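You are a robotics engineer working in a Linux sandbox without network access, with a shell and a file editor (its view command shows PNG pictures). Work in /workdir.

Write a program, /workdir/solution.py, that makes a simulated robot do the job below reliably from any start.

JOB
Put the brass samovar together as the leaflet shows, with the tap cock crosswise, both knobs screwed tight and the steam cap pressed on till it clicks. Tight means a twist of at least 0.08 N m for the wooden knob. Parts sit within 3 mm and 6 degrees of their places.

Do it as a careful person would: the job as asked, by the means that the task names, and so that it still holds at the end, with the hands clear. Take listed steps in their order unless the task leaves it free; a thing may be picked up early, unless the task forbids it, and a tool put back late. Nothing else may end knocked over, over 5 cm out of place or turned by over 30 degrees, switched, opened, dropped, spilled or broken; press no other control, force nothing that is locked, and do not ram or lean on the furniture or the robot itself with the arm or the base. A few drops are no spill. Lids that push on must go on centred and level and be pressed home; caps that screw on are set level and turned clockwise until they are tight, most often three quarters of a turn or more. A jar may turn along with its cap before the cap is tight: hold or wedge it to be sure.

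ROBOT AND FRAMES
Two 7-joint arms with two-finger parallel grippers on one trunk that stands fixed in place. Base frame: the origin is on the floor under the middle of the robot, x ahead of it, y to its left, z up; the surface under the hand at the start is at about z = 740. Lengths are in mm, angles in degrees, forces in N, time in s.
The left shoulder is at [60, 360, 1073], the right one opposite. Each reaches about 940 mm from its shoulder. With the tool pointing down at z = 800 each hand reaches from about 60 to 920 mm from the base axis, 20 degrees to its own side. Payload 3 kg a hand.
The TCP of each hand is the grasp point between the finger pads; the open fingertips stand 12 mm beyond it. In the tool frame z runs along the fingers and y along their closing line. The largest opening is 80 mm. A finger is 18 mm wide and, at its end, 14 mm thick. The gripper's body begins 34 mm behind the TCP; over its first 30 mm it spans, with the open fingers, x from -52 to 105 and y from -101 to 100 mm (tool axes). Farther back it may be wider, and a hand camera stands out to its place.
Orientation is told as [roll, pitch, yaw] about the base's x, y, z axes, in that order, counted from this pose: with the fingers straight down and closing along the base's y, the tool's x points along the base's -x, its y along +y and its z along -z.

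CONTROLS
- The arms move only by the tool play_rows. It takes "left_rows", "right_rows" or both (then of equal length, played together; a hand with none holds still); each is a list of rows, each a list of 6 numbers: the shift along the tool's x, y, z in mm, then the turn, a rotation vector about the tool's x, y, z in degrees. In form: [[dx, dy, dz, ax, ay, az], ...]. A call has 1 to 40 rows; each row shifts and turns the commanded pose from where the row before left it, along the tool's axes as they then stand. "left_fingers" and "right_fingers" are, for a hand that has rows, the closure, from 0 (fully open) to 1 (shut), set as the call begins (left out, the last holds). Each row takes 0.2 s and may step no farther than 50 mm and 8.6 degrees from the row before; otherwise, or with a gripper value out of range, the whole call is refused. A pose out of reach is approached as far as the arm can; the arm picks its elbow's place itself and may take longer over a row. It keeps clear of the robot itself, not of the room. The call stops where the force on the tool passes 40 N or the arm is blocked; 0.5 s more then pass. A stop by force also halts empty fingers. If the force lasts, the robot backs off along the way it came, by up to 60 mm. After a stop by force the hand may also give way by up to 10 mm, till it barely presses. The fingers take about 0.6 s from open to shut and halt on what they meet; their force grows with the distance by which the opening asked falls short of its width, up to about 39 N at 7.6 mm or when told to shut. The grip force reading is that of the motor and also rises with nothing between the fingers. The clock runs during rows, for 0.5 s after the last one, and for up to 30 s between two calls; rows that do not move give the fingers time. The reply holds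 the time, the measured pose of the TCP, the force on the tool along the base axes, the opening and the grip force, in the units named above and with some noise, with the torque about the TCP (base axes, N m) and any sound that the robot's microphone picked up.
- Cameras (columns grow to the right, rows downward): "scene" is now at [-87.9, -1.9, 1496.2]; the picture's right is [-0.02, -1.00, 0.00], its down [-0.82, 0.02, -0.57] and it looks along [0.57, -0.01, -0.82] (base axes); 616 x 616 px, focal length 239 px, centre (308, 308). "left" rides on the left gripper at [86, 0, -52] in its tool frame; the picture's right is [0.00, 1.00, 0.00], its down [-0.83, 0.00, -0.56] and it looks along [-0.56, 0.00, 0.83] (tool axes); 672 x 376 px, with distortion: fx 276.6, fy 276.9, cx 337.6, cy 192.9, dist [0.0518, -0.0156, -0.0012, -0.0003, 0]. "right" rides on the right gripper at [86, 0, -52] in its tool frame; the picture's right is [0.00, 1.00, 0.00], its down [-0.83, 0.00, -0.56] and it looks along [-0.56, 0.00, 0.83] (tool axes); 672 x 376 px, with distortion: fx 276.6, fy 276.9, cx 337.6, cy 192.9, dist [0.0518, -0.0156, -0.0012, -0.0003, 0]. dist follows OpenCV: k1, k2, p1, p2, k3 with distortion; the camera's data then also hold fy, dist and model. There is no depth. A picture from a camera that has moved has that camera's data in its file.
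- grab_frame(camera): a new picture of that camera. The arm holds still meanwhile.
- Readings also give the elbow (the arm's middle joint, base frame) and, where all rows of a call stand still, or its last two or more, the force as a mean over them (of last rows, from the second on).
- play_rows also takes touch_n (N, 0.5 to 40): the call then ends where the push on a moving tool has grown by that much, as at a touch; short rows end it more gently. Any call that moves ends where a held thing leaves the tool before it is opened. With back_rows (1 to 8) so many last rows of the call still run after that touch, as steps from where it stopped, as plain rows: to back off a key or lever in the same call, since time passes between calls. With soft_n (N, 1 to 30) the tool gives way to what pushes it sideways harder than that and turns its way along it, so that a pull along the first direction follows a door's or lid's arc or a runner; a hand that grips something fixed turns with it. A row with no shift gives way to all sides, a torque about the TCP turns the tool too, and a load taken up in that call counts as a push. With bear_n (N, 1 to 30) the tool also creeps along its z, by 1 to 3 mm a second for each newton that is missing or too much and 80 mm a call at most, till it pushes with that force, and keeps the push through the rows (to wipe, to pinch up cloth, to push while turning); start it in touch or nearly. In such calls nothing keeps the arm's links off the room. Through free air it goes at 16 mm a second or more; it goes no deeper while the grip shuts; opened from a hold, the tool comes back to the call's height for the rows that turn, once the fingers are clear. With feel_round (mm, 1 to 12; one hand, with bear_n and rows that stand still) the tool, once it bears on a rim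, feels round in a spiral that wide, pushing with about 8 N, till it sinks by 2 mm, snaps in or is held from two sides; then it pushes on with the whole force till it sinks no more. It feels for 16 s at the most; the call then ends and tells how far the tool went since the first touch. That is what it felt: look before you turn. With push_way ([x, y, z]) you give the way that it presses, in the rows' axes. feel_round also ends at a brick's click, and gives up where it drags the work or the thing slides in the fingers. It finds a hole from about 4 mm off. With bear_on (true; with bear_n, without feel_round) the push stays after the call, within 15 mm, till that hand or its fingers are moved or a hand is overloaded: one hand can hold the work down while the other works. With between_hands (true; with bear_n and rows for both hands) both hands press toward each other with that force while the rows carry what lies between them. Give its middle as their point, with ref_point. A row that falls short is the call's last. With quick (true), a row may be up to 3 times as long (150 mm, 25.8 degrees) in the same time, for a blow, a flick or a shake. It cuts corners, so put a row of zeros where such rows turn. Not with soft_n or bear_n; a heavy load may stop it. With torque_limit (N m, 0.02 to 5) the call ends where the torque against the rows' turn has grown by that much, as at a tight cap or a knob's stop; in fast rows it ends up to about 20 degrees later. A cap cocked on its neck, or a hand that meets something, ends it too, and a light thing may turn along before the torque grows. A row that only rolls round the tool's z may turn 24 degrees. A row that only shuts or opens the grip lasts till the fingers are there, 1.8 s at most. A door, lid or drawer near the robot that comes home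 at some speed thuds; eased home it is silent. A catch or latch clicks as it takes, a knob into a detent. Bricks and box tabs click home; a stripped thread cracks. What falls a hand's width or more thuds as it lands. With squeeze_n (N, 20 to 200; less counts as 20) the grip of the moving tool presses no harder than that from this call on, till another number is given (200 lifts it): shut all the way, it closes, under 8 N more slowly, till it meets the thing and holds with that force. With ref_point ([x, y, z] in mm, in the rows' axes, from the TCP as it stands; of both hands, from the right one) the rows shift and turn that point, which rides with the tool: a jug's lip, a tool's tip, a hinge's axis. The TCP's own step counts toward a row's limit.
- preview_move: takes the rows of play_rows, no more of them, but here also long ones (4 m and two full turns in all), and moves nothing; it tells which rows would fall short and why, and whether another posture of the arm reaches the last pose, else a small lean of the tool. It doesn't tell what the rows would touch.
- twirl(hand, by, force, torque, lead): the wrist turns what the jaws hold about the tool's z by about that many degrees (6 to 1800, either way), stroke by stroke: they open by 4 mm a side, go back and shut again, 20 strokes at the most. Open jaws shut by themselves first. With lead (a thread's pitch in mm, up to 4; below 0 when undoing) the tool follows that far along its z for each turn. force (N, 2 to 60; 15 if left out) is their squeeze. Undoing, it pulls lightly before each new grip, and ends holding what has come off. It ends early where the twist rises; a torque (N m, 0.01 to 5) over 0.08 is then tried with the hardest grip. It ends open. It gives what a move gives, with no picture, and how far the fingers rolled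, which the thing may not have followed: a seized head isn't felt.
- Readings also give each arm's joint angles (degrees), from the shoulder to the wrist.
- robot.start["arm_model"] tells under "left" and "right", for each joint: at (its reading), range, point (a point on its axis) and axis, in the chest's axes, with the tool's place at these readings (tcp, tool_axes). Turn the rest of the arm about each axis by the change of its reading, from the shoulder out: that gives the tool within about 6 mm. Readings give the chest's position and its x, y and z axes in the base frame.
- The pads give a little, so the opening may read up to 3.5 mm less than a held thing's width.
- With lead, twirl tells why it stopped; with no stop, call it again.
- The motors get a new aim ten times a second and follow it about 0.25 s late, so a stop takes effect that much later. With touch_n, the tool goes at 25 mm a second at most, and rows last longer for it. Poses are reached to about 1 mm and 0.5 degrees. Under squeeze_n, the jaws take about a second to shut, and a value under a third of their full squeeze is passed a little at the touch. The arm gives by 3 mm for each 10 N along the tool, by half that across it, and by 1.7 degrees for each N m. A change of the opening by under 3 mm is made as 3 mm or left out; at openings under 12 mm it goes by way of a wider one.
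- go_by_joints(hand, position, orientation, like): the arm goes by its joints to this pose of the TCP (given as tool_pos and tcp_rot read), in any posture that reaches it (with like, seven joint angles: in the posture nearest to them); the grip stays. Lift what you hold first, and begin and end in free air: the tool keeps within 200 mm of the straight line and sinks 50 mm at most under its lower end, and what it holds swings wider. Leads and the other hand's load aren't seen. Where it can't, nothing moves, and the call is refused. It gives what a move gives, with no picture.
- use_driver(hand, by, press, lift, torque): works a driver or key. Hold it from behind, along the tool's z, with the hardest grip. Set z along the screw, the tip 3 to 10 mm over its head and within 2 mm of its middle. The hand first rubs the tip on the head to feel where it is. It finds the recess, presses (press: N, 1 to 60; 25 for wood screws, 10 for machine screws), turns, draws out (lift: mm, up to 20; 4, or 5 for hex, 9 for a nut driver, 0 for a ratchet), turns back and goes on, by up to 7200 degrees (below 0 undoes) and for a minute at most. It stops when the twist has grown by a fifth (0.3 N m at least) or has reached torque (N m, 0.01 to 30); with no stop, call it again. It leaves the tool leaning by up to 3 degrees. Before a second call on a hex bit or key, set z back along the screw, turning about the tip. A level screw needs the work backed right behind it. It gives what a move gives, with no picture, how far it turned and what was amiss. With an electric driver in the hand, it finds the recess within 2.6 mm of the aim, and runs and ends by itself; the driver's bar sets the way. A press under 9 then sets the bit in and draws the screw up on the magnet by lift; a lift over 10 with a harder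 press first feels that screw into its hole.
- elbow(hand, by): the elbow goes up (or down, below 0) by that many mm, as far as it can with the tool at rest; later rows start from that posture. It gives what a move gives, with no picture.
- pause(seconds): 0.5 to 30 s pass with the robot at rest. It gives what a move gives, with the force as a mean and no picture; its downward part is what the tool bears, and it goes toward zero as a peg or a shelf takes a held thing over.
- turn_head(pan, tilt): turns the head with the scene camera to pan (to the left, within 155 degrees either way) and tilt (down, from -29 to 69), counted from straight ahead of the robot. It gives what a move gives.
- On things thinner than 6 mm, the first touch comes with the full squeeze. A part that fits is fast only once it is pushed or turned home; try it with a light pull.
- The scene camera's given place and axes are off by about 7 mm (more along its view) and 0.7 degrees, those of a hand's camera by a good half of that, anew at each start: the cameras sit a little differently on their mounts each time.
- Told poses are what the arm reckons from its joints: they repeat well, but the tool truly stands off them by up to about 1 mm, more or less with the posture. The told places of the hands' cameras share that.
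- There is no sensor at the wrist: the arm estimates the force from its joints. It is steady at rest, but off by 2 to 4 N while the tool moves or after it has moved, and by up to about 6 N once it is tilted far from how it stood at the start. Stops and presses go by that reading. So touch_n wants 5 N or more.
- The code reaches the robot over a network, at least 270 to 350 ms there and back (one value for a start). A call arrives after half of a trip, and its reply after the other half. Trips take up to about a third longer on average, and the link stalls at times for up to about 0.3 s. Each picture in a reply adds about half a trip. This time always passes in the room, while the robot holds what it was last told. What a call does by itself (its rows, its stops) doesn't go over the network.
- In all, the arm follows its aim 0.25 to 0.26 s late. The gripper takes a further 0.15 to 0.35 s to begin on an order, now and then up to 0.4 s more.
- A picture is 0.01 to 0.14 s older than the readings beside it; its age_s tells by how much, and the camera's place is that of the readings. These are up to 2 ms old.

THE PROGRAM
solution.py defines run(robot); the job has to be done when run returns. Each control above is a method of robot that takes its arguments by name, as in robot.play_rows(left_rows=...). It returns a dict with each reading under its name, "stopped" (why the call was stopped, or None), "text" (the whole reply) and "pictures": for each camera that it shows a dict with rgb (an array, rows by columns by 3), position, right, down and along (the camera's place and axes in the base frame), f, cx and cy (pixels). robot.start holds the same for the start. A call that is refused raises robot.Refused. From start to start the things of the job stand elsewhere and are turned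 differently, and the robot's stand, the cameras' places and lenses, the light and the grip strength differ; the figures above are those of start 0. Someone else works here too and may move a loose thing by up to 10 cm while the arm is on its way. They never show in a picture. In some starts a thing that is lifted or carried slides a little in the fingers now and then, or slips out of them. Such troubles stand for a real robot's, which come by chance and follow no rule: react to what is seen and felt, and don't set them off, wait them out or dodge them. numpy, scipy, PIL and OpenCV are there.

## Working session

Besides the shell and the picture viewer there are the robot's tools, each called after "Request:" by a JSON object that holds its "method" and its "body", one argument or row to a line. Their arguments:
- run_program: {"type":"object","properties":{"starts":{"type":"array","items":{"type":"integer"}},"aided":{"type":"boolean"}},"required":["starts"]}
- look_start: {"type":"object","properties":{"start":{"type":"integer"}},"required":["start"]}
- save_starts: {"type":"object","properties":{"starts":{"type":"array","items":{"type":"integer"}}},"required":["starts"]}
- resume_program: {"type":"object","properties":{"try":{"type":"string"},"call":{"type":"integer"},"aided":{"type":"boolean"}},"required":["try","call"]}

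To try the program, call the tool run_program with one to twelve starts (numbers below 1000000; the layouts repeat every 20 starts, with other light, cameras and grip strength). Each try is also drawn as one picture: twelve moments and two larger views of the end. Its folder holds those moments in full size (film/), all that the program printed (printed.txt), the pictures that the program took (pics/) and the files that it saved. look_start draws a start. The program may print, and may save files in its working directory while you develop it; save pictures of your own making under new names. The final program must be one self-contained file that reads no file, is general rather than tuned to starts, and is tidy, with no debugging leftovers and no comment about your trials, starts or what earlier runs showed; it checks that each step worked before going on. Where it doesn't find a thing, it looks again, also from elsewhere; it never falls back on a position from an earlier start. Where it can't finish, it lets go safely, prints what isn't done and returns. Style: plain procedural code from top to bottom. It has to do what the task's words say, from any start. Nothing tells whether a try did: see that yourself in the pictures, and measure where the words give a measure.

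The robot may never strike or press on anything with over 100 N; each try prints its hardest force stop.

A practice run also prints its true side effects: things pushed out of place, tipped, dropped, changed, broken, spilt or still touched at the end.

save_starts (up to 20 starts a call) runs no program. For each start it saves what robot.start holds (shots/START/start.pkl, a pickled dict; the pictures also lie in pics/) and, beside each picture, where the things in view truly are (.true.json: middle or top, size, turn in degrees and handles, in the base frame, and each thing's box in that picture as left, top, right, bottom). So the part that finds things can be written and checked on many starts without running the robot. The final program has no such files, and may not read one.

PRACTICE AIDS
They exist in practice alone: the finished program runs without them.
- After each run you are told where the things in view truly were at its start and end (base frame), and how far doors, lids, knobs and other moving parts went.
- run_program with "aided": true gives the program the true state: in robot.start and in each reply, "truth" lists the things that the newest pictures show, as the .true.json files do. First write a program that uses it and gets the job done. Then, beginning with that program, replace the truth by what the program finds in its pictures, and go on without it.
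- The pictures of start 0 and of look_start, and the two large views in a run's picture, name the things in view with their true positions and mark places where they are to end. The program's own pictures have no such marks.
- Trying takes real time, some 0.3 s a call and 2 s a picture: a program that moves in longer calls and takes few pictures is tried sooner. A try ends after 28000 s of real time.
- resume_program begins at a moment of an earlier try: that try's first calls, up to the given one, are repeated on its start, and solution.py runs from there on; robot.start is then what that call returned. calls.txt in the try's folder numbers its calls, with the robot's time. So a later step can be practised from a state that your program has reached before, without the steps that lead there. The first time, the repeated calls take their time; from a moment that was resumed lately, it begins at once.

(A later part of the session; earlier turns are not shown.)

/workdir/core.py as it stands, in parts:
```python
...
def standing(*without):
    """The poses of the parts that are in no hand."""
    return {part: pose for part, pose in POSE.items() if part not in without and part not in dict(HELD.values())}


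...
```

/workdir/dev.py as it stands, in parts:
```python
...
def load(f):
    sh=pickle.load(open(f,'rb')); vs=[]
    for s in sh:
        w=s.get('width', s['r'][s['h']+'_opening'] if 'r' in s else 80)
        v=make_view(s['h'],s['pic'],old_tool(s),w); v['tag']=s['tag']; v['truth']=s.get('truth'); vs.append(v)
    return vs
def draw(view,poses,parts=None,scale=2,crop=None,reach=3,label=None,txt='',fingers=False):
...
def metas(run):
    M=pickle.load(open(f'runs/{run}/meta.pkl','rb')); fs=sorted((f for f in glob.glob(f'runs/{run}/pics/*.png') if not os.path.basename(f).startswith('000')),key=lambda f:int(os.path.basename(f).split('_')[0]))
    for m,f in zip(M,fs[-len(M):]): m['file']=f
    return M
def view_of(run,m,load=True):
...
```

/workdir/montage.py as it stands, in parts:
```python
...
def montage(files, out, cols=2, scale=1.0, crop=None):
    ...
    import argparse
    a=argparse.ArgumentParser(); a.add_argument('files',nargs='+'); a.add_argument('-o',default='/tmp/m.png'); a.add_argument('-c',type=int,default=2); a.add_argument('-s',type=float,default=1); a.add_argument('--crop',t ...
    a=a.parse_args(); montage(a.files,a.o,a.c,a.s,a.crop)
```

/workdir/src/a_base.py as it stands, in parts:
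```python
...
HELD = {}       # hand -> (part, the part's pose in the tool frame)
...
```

```bash
cd /workdir && sed -n 731,830p runs/015_start107/log.txt | cut -c1-220
```

```text
   907 #319  >fit knob 2
   907 #319   >locate right knob 2
   913 #320      . play_ l 22 {'left_fingers': 0.0} <430.1 520.5 1079.3 y179.8 l0.1> F [-0.2  0.7 -1.4] o 79.6 j7 -12.3 -24  
   920 #321      . play_ r 28 {'right_fingers': 0.0} <355.1 157.0 830.1 y-29.9 l0.3> F [-0.6 -0.8  2. ] o 79.6 j7 -75.2 -90  
   920 #322    snap 99 right
   926 #323      . play_ r 24 {'right_fingers': 0.0} <355.5 156.7 830.3 y150.2 l0.1> F [-1.4  0.3  1. ] o 79.6 j7 85.6 90  
   926 #324    snap 100 right
   926 #324    search knob 2 (0.54 <358.0 141.3 751.2 y-80.0 l88.0>)
   926 #324    >fit_on_table knob 2 <355.1 139.2 751.2 y-88.1 l88.0> {..} (view view)
   926 #324     refine 2  knob 2 0.48 <358.0 140.3 751.1 y-80.3 l88.0> d[ 2.9  1.1 -0. ]
   926 #324     refine 2  knob 2 0.27 <351.9 175.0 753.0 y97.7 l88.0> d[-2.   1.5  1.9]
   926 #324    <fit_on_table (<358.0 140.3 751.1 y-80.3 l88.0> 0.48)
   926 #324    >fit_on_table knob 2 <358.0 141.3 751.2 y-80.0 l88.0> {..} (view view)
   926 #324     refine 2  knob 2 0.55 <358.4 140.6 751.2 y-79.2 l88.0> d[ 0.3 -0.7  0.1]
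   926 #324     refine 2  knob 2 0.25 <351.0 174.8 753.0 y99.8 l88.0> d[-1.1 -0.3  1.9]
   926 #324    <fit_on_table (<358.4 140.6 751.2 y-79.2 l88.0> 0.55)
   926 #324   >pick right knob 2 <-2.2 0.0 1.9 y0.0 l88.0> 13
   931 #325      . play_ r 19 {'right_fingers': 0.675} <358.3 142.4 808.2 y-79.2 l0.2> F [0.3 0.  2.3] o 25.8 j7 -31.2 -41  
   931 #326    snap 101 right
   931 #326    refine 1  knob 2 0.47 <358.7 141.2 751.4 y-79.2 l88.0> d[0.3 0.6 0.3]
   935 #327      . play_ r 12 {'touch_n': 8} <358.1 143.0 756.8 y-79.2 l0.2> F [-1.6  0.7  0.9] o 25.8 j7 -29.3 -41  
   936 #328      . play_ r 2  <358.4 142.4 753.0 y-79.2 l0.3> F [-0.2  0.3 -0.1] o 25.8 j7 -29.3 -42  
   938 #329      . play_ r 2 {'right_fingers': 1.0} <358.4 142.3 753.0 y-79.2 l0.3> F [-0.4 -0.2 -0.3] o 12.3 j7 -29.3 -42  
   938 #330    snap 102 right
   940 #331      . play_ r 5  <357.9 142.3 788.1 y-79.2 l0.1> F [-1.9  0.2  0.6] o 12.3 j7 -31.3 -41  
   940 #331   >hand_over right knob 2 <-2.2 0.0 1.9 y0.0 l88.0>
   940 #331    >meeting right knob 2 <-2.2 0.0 1.9 y0.0 l88.0>
   940 #331    <meeting (<460.0 0.1 947.1 y90.0 l47.0> <0.0 0.0 31.0 y-0.0 l0.0>)
   945 #332      . play_ r 14  <459.9 -0.8 949.5 y-89.9 l45.1> F [ 1.4 -0.2  0.5] o 12.3 j7 -121.2 -124  
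   949 #333      . play_ l 15 {'left_fingers': 0.4375} <459.6 109.8 1049.5 y90.3 l46.7> F [-1.  -2.2 -2.7] o 44.6 j7 -104.2 -112  
   952 #334      . play_ l 11  <459.8 76.5 1018.9 y173.4 l47.0> F [-1.3  2.1 -0.5] o 44.6 j7 -32.3 -36  
   952 #335    snap 103 left
   955 #336      . play_ l 11  <460.0 77.1 1019.5 y89.6 l47.1> F [ 0.2 -0.1 -0.1] o 44.6 j7 -112.2 -116  
   955 #337    snap 104 left
   955 #337    refine 2  knob 2 0.50 <459.2 1.3 948.6 y89.9 l46.2> d[-0.7  2.   2. ]
   957 #338      . play_ l 4 {'left_fingers': 0.5974999999999999} <458.1 45.0 990.8 y90.3 l46.1> F [-0.1 -0.9  0.9] o 32.7 j7 -116.7 -119  
   960 #339      . play_ l 9 {'touch_n': 8} <458.9 23.3 970.4 y90.3 l46.1> F [ 0.1 -2.2 -1. ] o 32.7 j7 -120.5 -122  
   961 #340      . play_ l 2  <459.0 23.5 970.4 y89.5 l46.4> F [ 0.2 -1.5 -1.5] o 32.7 j7 -121.6 -123  
   963 #341      . play_ l 2 {'left_fingers': 1.0} <459.2 23.6 970.4 y89.5 l46.4> F [ 1.1 -1.4 -1.8] o 19.4 j7 -121.6 -123  
   965 #342      . play_ r 2 {'right_fingers': 0.55} <459.6 -0.5 949.4 y-89.9 l45.1> F [ 0.3 -2.5  1.8] o 36.3 j7 -121.2 -124  
   967 #343      . play_ r 6  <460.1 -50.7 999.1 y-89.8 l45.1> F [0.6 1.8 1.8] o 36.3 j7 -115.8 -116  
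   967 #344    snap 105 left
   969 #345      . play_ l 5  <458.2 59.8 1004.5 y89.5 l46.5> F [-0.2 -0.8 -0.6] o 19.4 j7 -115.0 -118  
   973 #346      . play_ r 16 {'right_fingers': 0.0} <428.5 -520.4 1079.2 y179.6 l0.2> F [-0.3  0.6  0.8] o 80.0 j7 -27.0 -23  
   973 #346   >find_seat left knob 2
   976 #347      . play_ l 9  <640.6 58.6 1019.6 y62.4 l0.2> F [-0.8  1.2  0.5] o 19.4 j7 -100.3 -90  
   976 #348    snap 106 left
   982 #349      . play_ l 24  <640.3 58.1 1020.3 y-117.3 l0.1> F [-1.2  1.6 -1.1] o 19.4 j7 68.1 90  
   984 #350      . elbow l 0 {'by': 40.92128662158598} <640.4 58.5 1020.6 y-117.4 l0.1> F [-2.2  1.5 -1. ] o 19.4 j7 80.8 90  
   984 #351    snap 107 left
   984 #351    refine 2  lid 0.76 <640.4 0.1 913.2 y-177.7 l0.0> d[-0.8 -0.4  0.2]
   984 #351    refine 2 ('stud 2',) lid 0.75 <640.3 -0.0 912.8 y-177.7 l0.0> d[-0.1 -0.2 -0.4]
   984 #351   <find_seat <638.0 57.9 924.0 y-177.7 l0.0>
   984 #351   >hover left <638.0 57.9 955.0 y92.3 l0.0> 11
   989 #352      . play_ l 21  <638.2 58.1 1000.7 y92.4 l0.0> F [ 0.1  1.3 -0.2] o 19.4 j7 -63.4 -60  
   989 #353    snap 108 left
   992 #354      . play_ l 9 {'touch_n': 7} <638.3 58.1 971.3 y92.4 l0.0> F [-1.  -1.4  1.8] o 19.4 j7 -63.6 -60  
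   992 #354   >insert left <638.0 57.9 955.0 y92.3 l0.0> 8
   992 #354    >lower left <638.0 57.9 955.0 y92.3 l0.0> 6
   994 #355       . play_ l 13 {'touch_n': 6} <638.1 57.9 968.1 y92.4 l0.0> F [-0.7 -0.8  1.9] o 19.4 j7 -63.6 -60 {'stopped': "stopped in row 5 (left hand): the force on the tool changed by as much as was asked; the com
   994 #355    <lower 13.10
   996 #356      . play_ l 2  <638.1 58.0 971.2 y91.9 l0.0> F [-0.3  0.6  0.1] o 19.4 j7 -64.1 -61  
   997 #357      . play_ l 2  <638.0 57.9 971.1 y91.9 l0.0> F [-0.3  0.6  0.1] o 19.4 j7 -64.1 -61  
   998 #358      . play_ l 2  <638.0 57.9 971.1 y92.4 l0.0> F [-0.6  0.9 -0.1] o 19.4 j7 -63.6 -60  
   998 #358    >lower left <638.0 57.9 955.0 y92.3 l0.0> 6
  1000 #359       . play_ l 13 {'touch_n': 6} <637.9 57.7 967.9 y92.4 l0.0> F [-0.3  1.1  0.4] o 19.4 j7 -63.6 -60 {'stopped': "stopped in row 5 (left hand): the force on the tool changed by as much as was asked; the com
  1000 #359    <lower 12.90
  1001 #360      . play_ l 2  <638.1 57.8 971.4 y92.4 l0.0> F [ 0.   1.8 -0.1] o 19.4 j7 -63.5 -60  
  1002 #361      . play_ l 2  <638.9 58.2 971.1 y91.9 l0.0> F [-0.1  2.3  0.1] o 19.4 j7 -64.0 -61  
  1003 #362      . play_ l 2  <638.9 58.1 971.2 y91.9 l0.0> F [-0.1  2.3  0. ] o 19.4 j7 -64.1 -61  
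  1003 #362    >lower left <639.2 57.9 955.0 y92.3 l0.0> 6
  1005 #363       . play_ l 13 {'touch_n': 6} <639.2 58.1 968.1 y91.9 l0.0> F [ 0.   1.7 -0.6] o 19.4 j7 -64.1 -61 {'stopped': "stopped in row 5 (left hand): the force on the tool changed by as much as was asked; the com
  1005 #363    <lower 13.10
  1006 #364      . play_ l 2  <639.1 57.9 971.4 y92.4 l0.0> F [-0.7  1.2  0.1] o 19.4 j7 -63.5 -60  
  1008 #365      . play_ l 2  <639.1 59.0 971.0 y92.4 l0.0> F [-0.9  1.4 -0.2] o 19.4 j7 -63.6 -60  
  1008 #365    >lower left <638.6 59.0 955.0 y92.3 l0.0> 6
  1009 #366       . play_ l 13 {'touch_n': 6} <639.1 58.9 968.2 y92.4 l0.0> F [ 0.2  0.6 -0.1] o 19.4 j7 -63.6 -60 {'stopped': "stopped in row 5 (left hand): the force on the tool changed by as much as was asked; the com
  1009 #366    <lower 13.20
  1010 #367      . play_ l 2  <637.9 58.8 971.0 y92.4 l0.0> F [ 0.   0.5 -2. ] o 19.4 j7 -63.5 -60  
  1012 #368      . play_ l 2  <637.0 58.8 971.0 y92.4 l0.0> F [-0.3  0.9 -1.8] o 19.4 j7 -63.5 -60  
  1012 #368    >lower left <637.4 59.0 955.0 y92.3 l0.0> 6
  1014 #369       . play_ l 13 {'touch_n': 6} <636.9 59.0 968.0 y92.4 l0.0> F [-1.   1.  -1.3] o 19.4 j7 -63.5 -60 {'stopped': "stopped in row 5 (left hand): the force on the tool changed by as much as was asked; the com
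  1014 #369    <lower 13.00
  1015 #370      . play_ l 2  <637.4 58.9 970.8 y92.4 l0.0> F [-2.5  0.9 -3. ] o 19.4 j7 -63.4 -60  
  1016 #371      . play_ l 2  <636.4 57.7 971.0 y91.9 l0.0> F [-1.8  0.6 -2.8] o 19.4 j7 -63.8 -60  
  1017 #372      . play_ l 2  <636.4 57.8 970.9 y91.9 l0.0> F [-1.9  0.7 -2.8] o 19.4 j7 -63.8 -60  
  1017 #372    >lower left <636.8 57.9 955.0 y92.3 l0.0> 6
  1019 #373       . play_ l 12 {'touch_n': 6} <636.6 57.7 968.0 y91.9 l0.0> F [-1.9  0.  -2.5] o 19.4 j7 -63.8 -60 {'stopped': "stopped in row 5 (left hand): the force on the tool changed by as much as was asked; the com
  1019 #373    <lower 13.00
  1020 #374      . play_ l 2  <637.0 57.4 970.4 y92.4 l0.0> F [-2.5 -0.5 -3.2] o 19.4 j7 -63.3 -60  
  1021 #375      . play_ l 2  <637.8 57.6 971.1 y92.4 l0.0> F [-1.2  0.1 -1.8] o 19.4 j7 -63.3 -60  
  1022 #376      . play_ l 2  <637.7 57.5 971.3 y92.4 l0.0> F [-1.3  0.1 -1.9] o 19.4 j7 -63.3 -60  
  1022 #376    >lower left <637.4 56.9 955.0 y92.3 l0.0> 6
  1024 #377       . play_ l 13 {'touch_n': 6} <637.7 56.5 967.7 y92.4 l0.0> F [-1.4  0.6  0.3] o 19.4 j7 -63.2 -60 {'stopped': "stopped in row 5 (left hand): the force on the tool changed by as much as was asked; the com
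  1024 #377    <lower 12.70
  1025 #378      . play_ l 2  <637.7 57.4 970.6 y92.4 l0.0> F [-0.4  0.4  0.3] o 19.4 j7 -63.3 -60  
  1026 #379      . play_ l 2  <638.8 56.4 970.5 y92.4 l0.0> F [-0.5  0.   0.7] o 19.4 j7 -63.2 -60  
  1026 #379    >lower left <638.6 56.9 955.0 y92.3 l0.0> 6
  1028 #380       . play_ l 12 {'touch_n': 6} <638.7 56.7 967.5 y92.4 l0.0> F [0.3 1.6 1.3] o 19.4 j7 -63.2 -60 {'stopped': "stopped in row 5 (left hand): the force on the tool changed by as much as was asked; the comman
  1028 #380    <lower 12.50
```

```bash
cd /workdir && cat montage.py && cat > v1.py <<'E'
from dev import *
run=sys.argv[1]; M=metas(run); ims=[]
for i in map(int,sys.argv[2:]):
    m=M[i]; v=view_of(run,m)
    im=cv2.rotate(np.ascontiguousarray(v['picture']['rgb'][:,:,::-1]),cv2.ROTATE_180); cv2.putText(im,f"{i} {m['tag'][-50:]}",(3,14),0,0.45,(0,255,255),1)
    ims.append(im)
while len(ims)%2: ims.append(0*ims[0])
cv2.imwrite('/tmp/m.png',np.vstack([np.hstack(ims[i:i+2]) for i in range(0,len(ims),2)]))
E
python3 v1.py 015_start107 99 100 101 102 103 104 105 108
```

```text
import sys, cv2, numpy as np
def montage(files, out, cols=2, scale=1.0, crop=None):
    ims=[]
    for f in files:
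        im=cv2.imread(f) if isinstance(f,str) else f
        if crop: im=im[crop[1]:crop[3],crop[0]:crop[2]]
        if scale!=1: im=cv2.resize(im,None,fx=scale,fy=scale,interpolation=cv2.INTER_CUBIC if scale>1 else cv2.INTER_AREA)
        ims.append(im)
    h=max(i.shape[0] for i in ims); w=max(i.shape[1] for i in ims)
    rows=(len(ims)+cols-1)//cols
    M=np.zeros((rows*h,cols*w,3),np.uint8)
    for k,i in enumerate(ims):
        M[(k//cols)*h:(k//cols)*h+i.shape[0],(k%cols)*w:(k%cols)*w+i.shape[1]]=i
    cv2.imwrite(out,M)
if __name__=='__main__':
    import argparse
    a=argparse.ArgumentParser(); a.add_argument('files',nargs='+'); a.add_argument('-o',default='/tmp/m.png'); a.add_argument('-c',type=int,default=2); a.add_argument('-s',type=float,default=1); a.add_argument('--crop',type=int,nargs=4)
    a=a.parse_args(); montage(a.files,a.o,a.c,a.s,a.crop)
```

View /tmp/m.png

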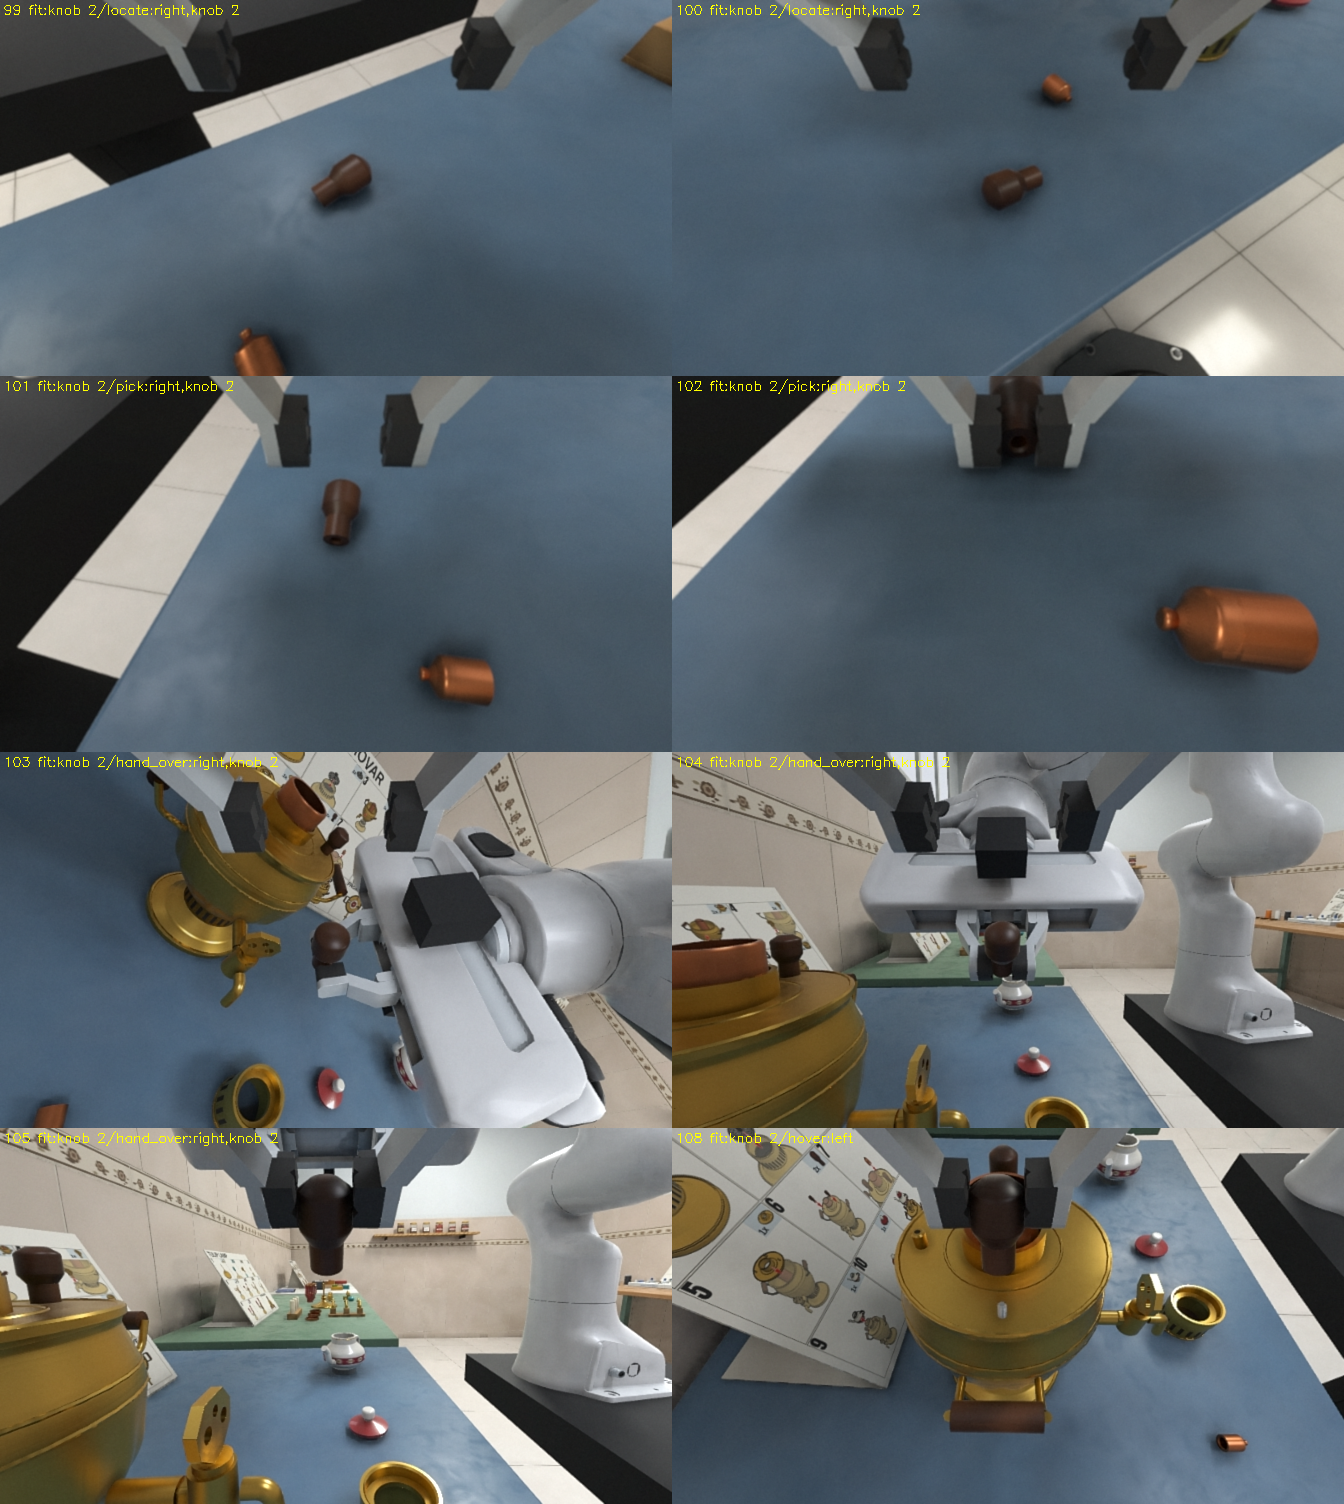

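```bash
cd /workdir && grep -n "elbow" runs/015_start105/log.txt | cut -c1-210 | head -40; sed -n 438,460p runs/015_start105/log.txt | cut -c1-200; head -c 600 runs/015_start105/calls.txt
```

```text
86:    61 #27     . elbow l 0 {'by': 75.59120976995473} <429.8 519.4 1081.2 y179.8 l0.1> F [0.4 0.4 1.3] o 79.9 j7 -16.5 -24  
100:    86 #35      . elbow r 0 {'by': 66.59120976995473} <430.4 -519.4 1080.0 y-179.9 l0.1> F [-0.7  0.9  1.5] o 79.9 j7 -13.9 -23  
236:   247 #103      . elbow l 0 {'by': 49.59120976995473} <429.0 519.9 1078.9 y179.9 l0.3> F [ 1.6 -0.4  0.5] o 79.9 j7 -14.3 -24  
373:   410 #176      . elbow l 0 {'by': 70.42920688614845} <660.3 199.9 989.8 y90.3 l45.1> F [-0.3  4.1  1.4] o 12.6 j7 -112.6 -118  
392:   450 #193      . elbow r 0 {'by': 68.07375422967766} <591.2 -77.4 1019.9 y118.0 l0.1> F [-1.9 -0.7 -0.1] o 19.4 j7 81.6 90  
432:left_elbow: [62.0, 226.1, 1370.9]
441:right_elbow: [198.1, -259.0, 1351.0]
462:   682 #224      . elbow r 0 {'by': 38.291209769954776} <430.3 -519.8 1080.1 y179.8 l0.1> F [0.1 0.  0.9] o 79.6 j7 -13.3 -23  
478:   701 #230      . elbow l 0 {'by': 46.692862206135715} <534.7 415.8 808.3 y118.6 l0.0> F [-0.7  0.1  0.9] o 25.9 j7 -55.3 -68  
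491:   718 #239      . elbow l 0 {'by': 60.129206886148495} <661.0 200.0 990.0 y90.4 l45.0> F [1.2 3.3 0.7] o 12.2 j7 -113.2 -118  
548:left_elbow: [58.0, 230.0, 1373.0]
557:right_elbow: [256.1, -259.1, 1314.0]
622:  1038 #313      . elbow l 0 {'by': 123.15484801572734} <648.3 -19.6 1004.5 y57.4 l0.2> F [0.1 1.3 0.5] o 14.8 j7 -60.2 -90 {'left hand out of reach, approached as far as the arm can': 'row 1'} 
625:  1046 #316      . elbow l 0 {'by': 97.25484801572748} <648.8 -18.9 1004.6 y-123.3 l0.2> F [-0.6  2.   0.5] o 14.8 j7 118.1 90 {'left hand out of reach, approached as far as the arm can': 'row 1'} 
632:  1050 #319      . elbow l 0 {'by': 115.8222819066907} <649.8 -19.3 989.9 y179.1 l0.1> F [1.2 1.4 1. ] o 14.8 j7 60.8 32 {'left hand out of reach, approached as far as the arm can': 'row 1'} 
654:  1076 #334      . elbow l 0 {'by': 105.14128807743396} <650.0 -18.0 1016.7 y-122.7 l0.1> F [0.7 0.4 0.8] o 79.9 j7 119.0 90 {'left hand out of reach, approached as far as the arm can': 'row 1'} 
657:  1084 #337      . elbow l 0 {'by': 143.04128807743405} <649.5 -19.2 1017.1 y57.3 l0.1> F [0.9 1.5 0.5] o 79.9 j7 -60.2 -90 {'left hand out of reach, approached as far as the arm can': 'row 1'} 
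664:  1087 #340      . elbow l 0 {'by': 197.49120976995482} <650.4 -18.1 1031.2 y57.3 l0.1> F [-1.4  2.2  0.7] o 79.9 j7 -60.7 -90 {'left hand out of reach, approached as far as the arm can': 'row 1'} 
723:  1180 #375      . elbow l 0 {'by': 47.0621513816327} <592.5 -18.0 1047.5 y-125.5 l0.1> F [-1.6  0.3  0.8] o 79.9 j7 111.8 90 {'left hand out of reach, approached as far as the arm can': 'row 1'} 
726:  1188 #378      . elbow l 0 {'by': 114.9621513816328} <591.7 -17.5 1045.9 y54.7 l0.2> F [-0.6  0.1  0.6] o 79.9 j7 -67.7 -90 {'left hand out of reach, approached as far as the arm can': 'row 1'} 
732:  1191 #381      . elbow l 0 {'by': 69.30674976194246} <553.6 -74.2 1045.7 y48.8 l0.2> F [0.8 0.5 1.3] o 79.9 j7 -58.3 -90 {'left hand out of reach, approached as far as the arm can': 'row 1'} 
741:  1198 #387     . elbow l 0 {'by': 151.3912097699549} <550.7 -76.3 1068.6 y48.8 l0.5> F [ 1.4 -0.2 -0.8] o 79.9 j7 -59.0 -90 {'left hand out of reach, approached as far as the arm can': 'row 1'} 
747:  1218 #392     . elbow l 0 {'by': 45.594690132234064} <431.2 129.7 1073.9 y179.9 l10.1> F [-0.4  0.2  1.7] o 79.9 j7 35.9 29  
756:  1231 #401     . elbow l 0 {'by': 40.59120976995473} <430.1 520.1 1079.0 y179.9 l0.4> F [ 0.7  0.2 -0.9] o 79.9 j7 -14.6 -23  
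right_opening: 31.7
right_gripper_force: 0.1
right_joint angles: [44.3, 17.3, -17.1, 114.1, 6.3, 49.7, -40.3]
right_elbow: [198.1, -259.0, 1351.0]
chest position: [-0.1, 0.0, 1073.0]
chest axes: [[1.0, 0.0, 0.0], [0.0, 1.0, 0.0], [0.0, 0.0, 1.0]]
head pan, tilt: [-5.1, 46.0]
fingers rolled: 2.0
strokes: 2
stopped: the twist at the wrist rose to the torque asked for
   663 #216   >release right
   665 #217      . play_ r 2 {'right_fingers': 0.4412499999999999} <591.2 -77.3 956.9 y-115.8 l0.3> F [0.3 0.5 0.2] o 44.6 j7 -40.3 -36  
   667 #218      . play_ r 5  <590.9 -77.7 1002.3 y-115.8 l0.2> F [-2.   0.3 -0.7] o 44.6 j7 -39.2 -36  
   667 #218   <release (knob 1 <591.2 -77.5 925.9 y-115.8 l0.3>)
   667 #218   >inspect right knob 1
   669 #219      . play_ r 9 {'right_fingers': 0.0} <591.0 -77.2 1028.2 y-62.0 l0.2> F [-0.1  1.   0.4] o 79.6 j7 -91.8 -90  
   669 #220    snap 65 right
   675 #221      . play_ r 24 {'right_fingers': 0.0} <591.3 -76.3 1028.6 y118.2 l0.1> F [-0.4 -0.2  1.3] o 79.6 j7 85.4 90  
   675 #222    snap 66 right
   675 #222    refine 2  knob 1 0.72 <591.4 -76.5 923.9 y-105.5 l0.1> d[ 0.2  0.6 -0.1] lid 0.77 <592.4 -18.7 913.1 y179.1 l0.0> d[1.5 0.4 0.1]
   675 #222   <inspect (<0.1 -0.2 -0.2 y75.5 l0.1> {knob 1:0.72 lid:0.77})
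   675 #222  >fit knob 2
   675 #222   >locate left knob 2
1 2.8 s play_rows
2 4.8 s play_rows
3 5.1 s grab_frame
4 7.5 s play_rows
5 7.8 s grab_frame
6 10.7 s play_rows
7 11.0 s grab_frame
8 13.3 s play_rows
9 13.6 s grab_frame
10 15.7 s play_rows
11 18.9 s play_rows
12 19.2 s grab_frame
13 21.5 s play_rows
14 21.9 s grab_frame
15 24.7 s play_rows
16 25.0 s grab_frame
17 27.2 s play_rows
18 27.5 s grab_frame
19 29.5 s play_rows
20 46.5 s play_rows
21 46.8 s grab_frame
22 50.4 s play_rows
23 50.7 s grab_frame
24 54.3 s play_rows
25 54.6 s grab_frame
26 59.2 s play_rows
27 61.3 s elbow
28 66.1 s play_rows
29 66.4 s grab_frame
30 70.0 s play_rows
31 70.
```

```bash
cd /workdir && python3 -c "
import pickle,numpy as np
np.set_printoptions(precision=3,suppress=True)
s=pickle.load(open('shots/0/start.pkl','rb'))
for h in ('left','right'):
    m=s['arm_model'][h]
    print(type(m), m if h=='left' else '')
"
```

```text
<class 'dict'> {'at': [-2.12, -14.02, 1.66, 143.82, 0.47, 50.17, -0.91], 'range': [[-164.0, 164.0], [-99.0, 99.0], [-164.0, 164.0], [6.0, 174.0], [-164.0, 164.0], [-33.0, 179.0], [-209.0, 119.0]], 'point': [[60.0, 360.0, 0.0], [60.0, 360.0, 0.0], [-16.5, 357.2, 306.6], [63.5, 357.7, 326.6], [411.3, 362.1, 144.2], [411.3, 362.1, 144.2], [499.4, 363.4, 37.2]], 'axis': [[0.0, 0.0, -1.0], [-0.037, 0.9993, 0.0], [0.2421, 0.009, -0.9702], [-0.0089, 0.9999, 0.007], [-0.7682, -0.0113, 0.6401], [-0.0141, 0.9999, 0.0007], [-0.0006, -0.0007, 1.0]], 'slides': [False, False, False, False, False, False, False], 'tcp': [499.4, 363.5, -62.8], 'tool_axes': [[-1.0, 0.0018, -0.0006], [0.0018, 1.0, 0.0007], [0.0006, 0.0007, -1.0]]}
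<class 'dict'> 
```

```bash
cd /workdir && sed -n 540,560p runs/015_start105/log.txt | cut -c1-200;  sed -n 575,640p runs/015_start105/log.txt | grep -v "refine\|fit_on\|snap" | cut -c1-150; sed -n 728,745p runs/015_start105/log.txt | cut -c1-330
```

```text
left_tool_pos: [429.8, 520.1, 1079.3]
left_tcp_rot: [-0.1, -0.2, -0.1]
left_wrist_force: [0.4, 1.2, 1.5]
left_mean force: [0.44, 1.16, 1.49]
left_wrist_torque: [-0.15, 0.12, 0.09]
left_opening: 79.9
left_gripper_force: 0.1
left_joint angles: [114.0, 33.2, -141.7, 142.9, 22.1, 65.9, -42.0]
left_elbow: [58.0, 230.0, 1373.0]
right_tool_pos: [592.9, 40.6, 955.9]
right_tcp_rot: [-0.1, -0.2, 77.2]
right_wrist_force: [-0.4, 0.1, 1.0]
right_mean force: [-0.42, 0.15, 1.0]
right_wrist_torque: [0.06, -0.08, -0.04]
right_opening: 31.7
right_gripper_force: 0.1
right_joint angles: [20.2, 28.4, 19.3, 98.2, -11.0, 55.1, -33.6]
right_elbow: [256.1, -259.1, 1314.0]
chest position: [-0.1, 0.0, 1073.0]
chest axes: [[1.0, 0.0, 0.0], [0.0, 1.0, 0.0], [0.0, 0.0, 1.0]]
head pan, tilt: [-5.1, 46.0]
   975 #283  >fit cap
   975 #283   >locate right cap
   979 #284      . play_ r 12 {'right_fingers': 0.0} <330.6 -0.8 870.4 y142.8 l0.2> F [-0.4  1.5  1.2] o 79.9 j7 92.3 90  
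   985 #286      . play_ r 24 {'right_fingers': 0.0} <331.4 -0.9 870.1 y-36.8 l0.1> F [-0.8  0.3  1. ] o 79.9 j7 -85.7 -90  
   985 #287    search cap (0.74 <334.7 -11.5 748.0 y120.0 l90.0>)
   985 #287   >pick right cap <-5.3 0.0 -3.0 y0.0 l90.0> 15
   988 #288      . play_ r 6 {'right_fingers': 0.65} <337.6 -13.3 808.0 y-54.3 l0.1> F [-0.2 -0.5  1.3] o 28.1 j7 -63.2 -74  
   991 #290      . play_ r 12 {'touch_n': 8} <337.3 -13.2 757.0 y-54.2 l0.1> F [-0.6 -0.3  1.1] o 28.1 j7 -57.6 -74  
   993 #291      . play_ r 2  <336.8 -13.3 752.9 y-54.2 l0.1> F [-0.9 -0.3  1.7] o 28.1 j7 -57.2 -74  
   994 #292      . play_ r 2 {'right_fingers': 1.0} <336.8 -13.3 753.0 y-54.2 l0.1> F [-0.7 -0.3  1.7] o 14.8 j7 -57.2 -74  
   997 #294      . play_ r 5  <337.1 -13.1 788.5 y-54.2 l0.1> F [-0.7  0.3  0. ] o 14.8 j7 -60.4 -74  
   997 #294   >hand_over right cap <-5.3 0.0 -3.0 y0.0 l90.0>
   997 #294    >meeting right cap <-5.3 0.0 -3.0 y0.0 l90.0>
   997 #294    <meeting (<460.0 -234.1 948.4 y90.0 l45.0> <0.0 0.0 20.5 y-0.0 l0.0>)
  1002 #295      . play_ r 17  <460.2 -240.1 950.4 y-90.1 l45.0> F [ 0.9  0.7 -0.2] o 14.8 j7 -131.5 -133  
  1007 #296      . play_ l 23 {'left_fingers': 0.4375} <458.3 -135.3 1048.4 y90.0 l45.0> F [0.1 2.2 1.7] o 45.0 j7 -76.7 -96  
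  1010 #297      . play_ l 11  <461.7 -166.2 1016.5 y172.9 l45.0> F [-0.1  2.9  1.5] o 45.0 j7 28.4 -19  
  1014 #299      . play_ l 11  <460.4 -166.0 1016.8 y90.0 l45.0> F [0.  3.6 1. ] o 45.0 j7 -26.0 -99  
  1016 #301      . play_ l 4 {'left_fingers': 0.65} <462.6 -199.0 988.7 y89.9 l41.7> F [-0.4  3.3 -0.1] o 28.1 j7 -7.2 -94  
  1018 #302      . play_ l 9 {'touch_n': 8} <462.2 -218.5 967.0 y89.9 l41.5> F [-0.4  3.   1.4] o 28.1 j7 0.1 -95  
  1020 #303      . play_ l 2  <463.8 -218.5 965.2 y90.4 l41.5> F [-1.   2.8  2.2] o 28.1 j7 0.7 -95  
  1021 #304      . play_ l 2  <463.8 -218.5 965.2 y90.4 l41.5> F [-1.   2.9  2.3] o 28.1 j7 0.7 -95 {'left hand out of reach, approached as far as the
  1022 #305      . play_ l 2  <462.7 -218.2 966.4 y90.4 l41.5> F [-1.1  2.   0.8] o 28.1 j7 0.9 -95  
  1024 #306      . play_ l 2 {'left_fingers': 1.0} <462.2 -218.3 966.3 y90.4 l41.5> F [-3.3  3.1  1. ] o 14.8 j7 0.9 -95  
  1026 #307      . play_ r 2 {'right_fingers': 0.55} <460.2 -239.8 950.1 y-90.1 l44.9> F [1.3 1.2 0.6] o 35.6 j7 -131.5 -133  
  1028 #308      . play_ r 6  <460.1 -289.5 998.8 y-90.1 l44.9> F [1.7 1.6 0.1] o 35.6 j7 -126.1 -129  
  1030 #310      . play_ l 5  <462.6 -185.5 1004.0 y90.3 l41.5> F [1.2 2.  0.3] o 14.8 j7 -0.1 -92  
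  1034 #311      . play_ r 16 {'right_fingers': 0.0} <429.9 -520.0 1080.3 y179.8 l0.3> F [ 0.3 -1.8  0. ] o 79.9 j7 -22.4 -23  
  1034 #311   >find_seat left cap
  1037 #312      . play_ l 12  <648.1 -19.1 1004.6 y57.4 l0.1> F [1.8 1.3 0.6] o 14.8 j7 -59.1 -90  
  1038 #313      . elbow l 0 {'by': 123.15484801572734} <648.3 -19.6 1004.5 y57.4 l0.2> F [0.1 1.3 0.5] o 14.8 j7 -60.2 -90 {'left hand out of reach, 
  1044 #315      . play_ l 24  <648.9 -18.7 1004.7 y-123.2 l0.2> F [-0.2  1.9  0.4] o 14.8 j7 118.2 90  
  1046 #316      . elbow l 0 {'by': 97.25484801572748} <648.8 -18.9 1004.6 y-123.3 l0.2> F [-0.6  2.   0.5] o 14.8 j7 118.1 90 {'left hand out of reac
  1046 #317   <find_seat <649.5 -18.8 924.0 y179.3 l0.0>
  1046 #317   >hover left <649.5 -18.8 944.5 y179.3 l0.0> 10
  1049 #318      . play_ l 10  <649.7 -19.6 989.5 y179.6 l0.1> F [1.7 1.6 1.1] o 14.8 j7 62.6 32  
  1050 #319      . elbow l 0 {'by': 115.8222819066907} <649.8 -19.3 989.9 y179.1 l0.1> F [1.2 1.4 1. ] o 14.8 j7 60.8 32 {'left hand out of reach, app
  1054 #321      . play_ l 9 {'touch_n': 7} <649.2 -19.4 959.6 y179.1 l0.1> F [0.6 1.  1.8] o 14.8 j7 61.6 32  
  1055 #322      . play_ l 2  <649.3 -19.3 959.7 y179.6 l0.2> F [0.8 0.  1.7] o 14.8 j7 62.1 32  
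  1056 #323      . play_ l 2  <649.3 -18.2 959.8 y179.6 l0.1> F [ 0.3 -1.1  1.1] o 14.8 j7 62.0 32  
  1056 #323   >insert left <649.5 -18.8 944.5 y179.3 l0.0> 7 8
  1057 #324      . play_ l 2  <649.2 -18.2 959.8 y179.6 l0.1> F [ 0.2 -1.3  1.1] o 14.8 j7 62.0 32  
  1057 #324    >lower left <649.5 -18.8 944.5 y179.3 l0.0> 8
  1060 #325       . play_ l 12 {'touch_n': 8} <649.5 -19.4 948.9 y179.1 l0.1> F [-1.2 -0.3  1.7] o 14.8 j7 61.6 32 {'stopped': "stopped in row 10 (lef
  1188 #379    refine 2  crown 0.37 <592.1 -17.6 937.4 y0.0 l0.0> d[0.4 0.4 1.4]
  1188 #379   <find_seat <592.1 -17.6 965.0 y-180.0 l0.0>
  1188 #379   >locate left teapot
  1190 #380      . play_ l 13 {'left_fingers': 0.0} <553.6 -74.4 1045.6 y48.8 l0.2> F [-0.5  0.7 -0.6] o 79.9 j7 -56.8 -90 {'left hand out of reach, approached as far as the arm can': 'row 2 (row 2: joint 1 at its end (1 is at the shoulder); short by 11.0 mm and 1.0 degrees)'} 
  1191 #381      . elbow l 0 {'by': 69.30674976194246} <553.6 -74.2 1045.7 y48.8 l0.2> F [0.8 0.5 1.3] o 79.9 j7 -58.3 -90 {'left hand out of reach, approached as far as the arm can': 'row 1'} 
  1192 #382      . play_ l 32  <551.2 -76.0 1043.2 y48.8 l0.3> F [1.3 1.8 1.6] o 79.9 j7 -57.9 -90 {'left hand out of reach, approached as far as the arm can': 'row 1 (row 1: joint 1 at its end (1 is at the shoulder); short by 6.0 mm and 1.0 degrees)'} 
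  1193 #383      . play_ l 31  <550.5 -76.6 1041.4 y48.8 l0.5> F [1.9 0.3 0.6] o 79.9 j7 -57.5 -90 {'left hand out of reach, approached as far as the arm can': 'row 1 (row 1: joint 1 at its end (1 is at the shoulder); short by 7.0 mm and 1.0 degrees)'} 
  1194 #384      . play_ l 31  <548.1 -78.5 1039.8 y48.3 l0.4> F [0.1 2.1 0.8] o 79.9 j7 -57.7 -90 {'left hand out of reach, approached as far as the arm can': 'row 1 (row 1: joint 1 at its end (1 is at the shoulder); short by 7.0 mm and 1.0 degrees)'} 
  1194 #384    !TROUBLE the left hand does not get to its goal
  1194 #384   !TROUBLE the left hand does not get to its goal
  1194 #384  >let_go
  1196 #385     . play_ l 7  <550.1 -77.2 1057.6 y48.8 l0.5> F [-0.5  0.7  0.9] o 79.9 j7 -58.6 -90 {'left hand out of reach, approached as far as the arm can': 'row 3 (row 3: joint 1 at its end (1 is at the shoulder); short by 8.0 mm and 0.0 degrees)'} 
  1197 #386     . play_ l 21 {'left_fingers': 0.0} <550.6 -76.4 1068.6 y48.8 l0.5> F [ 1.4 -0.2 -0.8] o 79.9 j7 -59.0 -90 {'left hand out of reach, approached as far as the arm can': 'row 1 (row 1: joint 1 at its end (1 is at the shoulder); short by 11.0 mm and 0.0 degrees)'} 
  1198 #387     . elbow l 0 {'by': 151.3912097699549} <550.7 -76.3 1068.6 y48.8 l0.5> F [ 1.4 -0.2 -0.8] o 79.9 j7 -59.0 -90 {'left hand out of reach, approached as far as the arm can': 'row 1'} 
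  1207 #388     . play_ l 40  <470.2 315.3 1075.1 y134.8 l0.7> F [ 1.6  0.2 -0.1] o 79.9 j7 1.7 -39  
  1212 #389     . play_ l 22  <428.1 519.8 1077.6 y-180.0 l0.4> F [ 1.  -0.8 -0.2] o 79.9 j7 19.6 -24  
  1213 #390     . play_ l 2  <429.6 519.9 1080.2 y-180.0 l0.3> F [-0.6  1.1 -0.8] o 79.9 j7 19.5 -23  
  1213 #390  >take_stock False
```

```bash
cd /workdir && cat > t7.py <<'E'
from dev import *
run=sys.argv[1]; M=metas(run); ims=[]
for i,m in enumerate(M):
    if m['h'] in m['HELD'] and ('hover' in m['tag']) and 'insert' not in m['tag']:
        v=view_of(run,m,False); p,hold=HELD[m['h']]
        poses={**standing(),p:m['tool']@hold}
        ims.append(draw(v,poses,[p],scale=1,txt=f'{i} {p}',reach=0))
        print(i,p)
ims=ims[:10]
montage(ims,'/tmp/m.png',2)
E
python3 t7.py 015_start105 | tr '\n' ' '
```

```text
24 grate 33 boiler 42 cock 52 lid 64 knob 1 76 knob 2 88 cap 97 crown 116 teapot 125 teapot lid 140 teapot lid 155 teapot lid 
```

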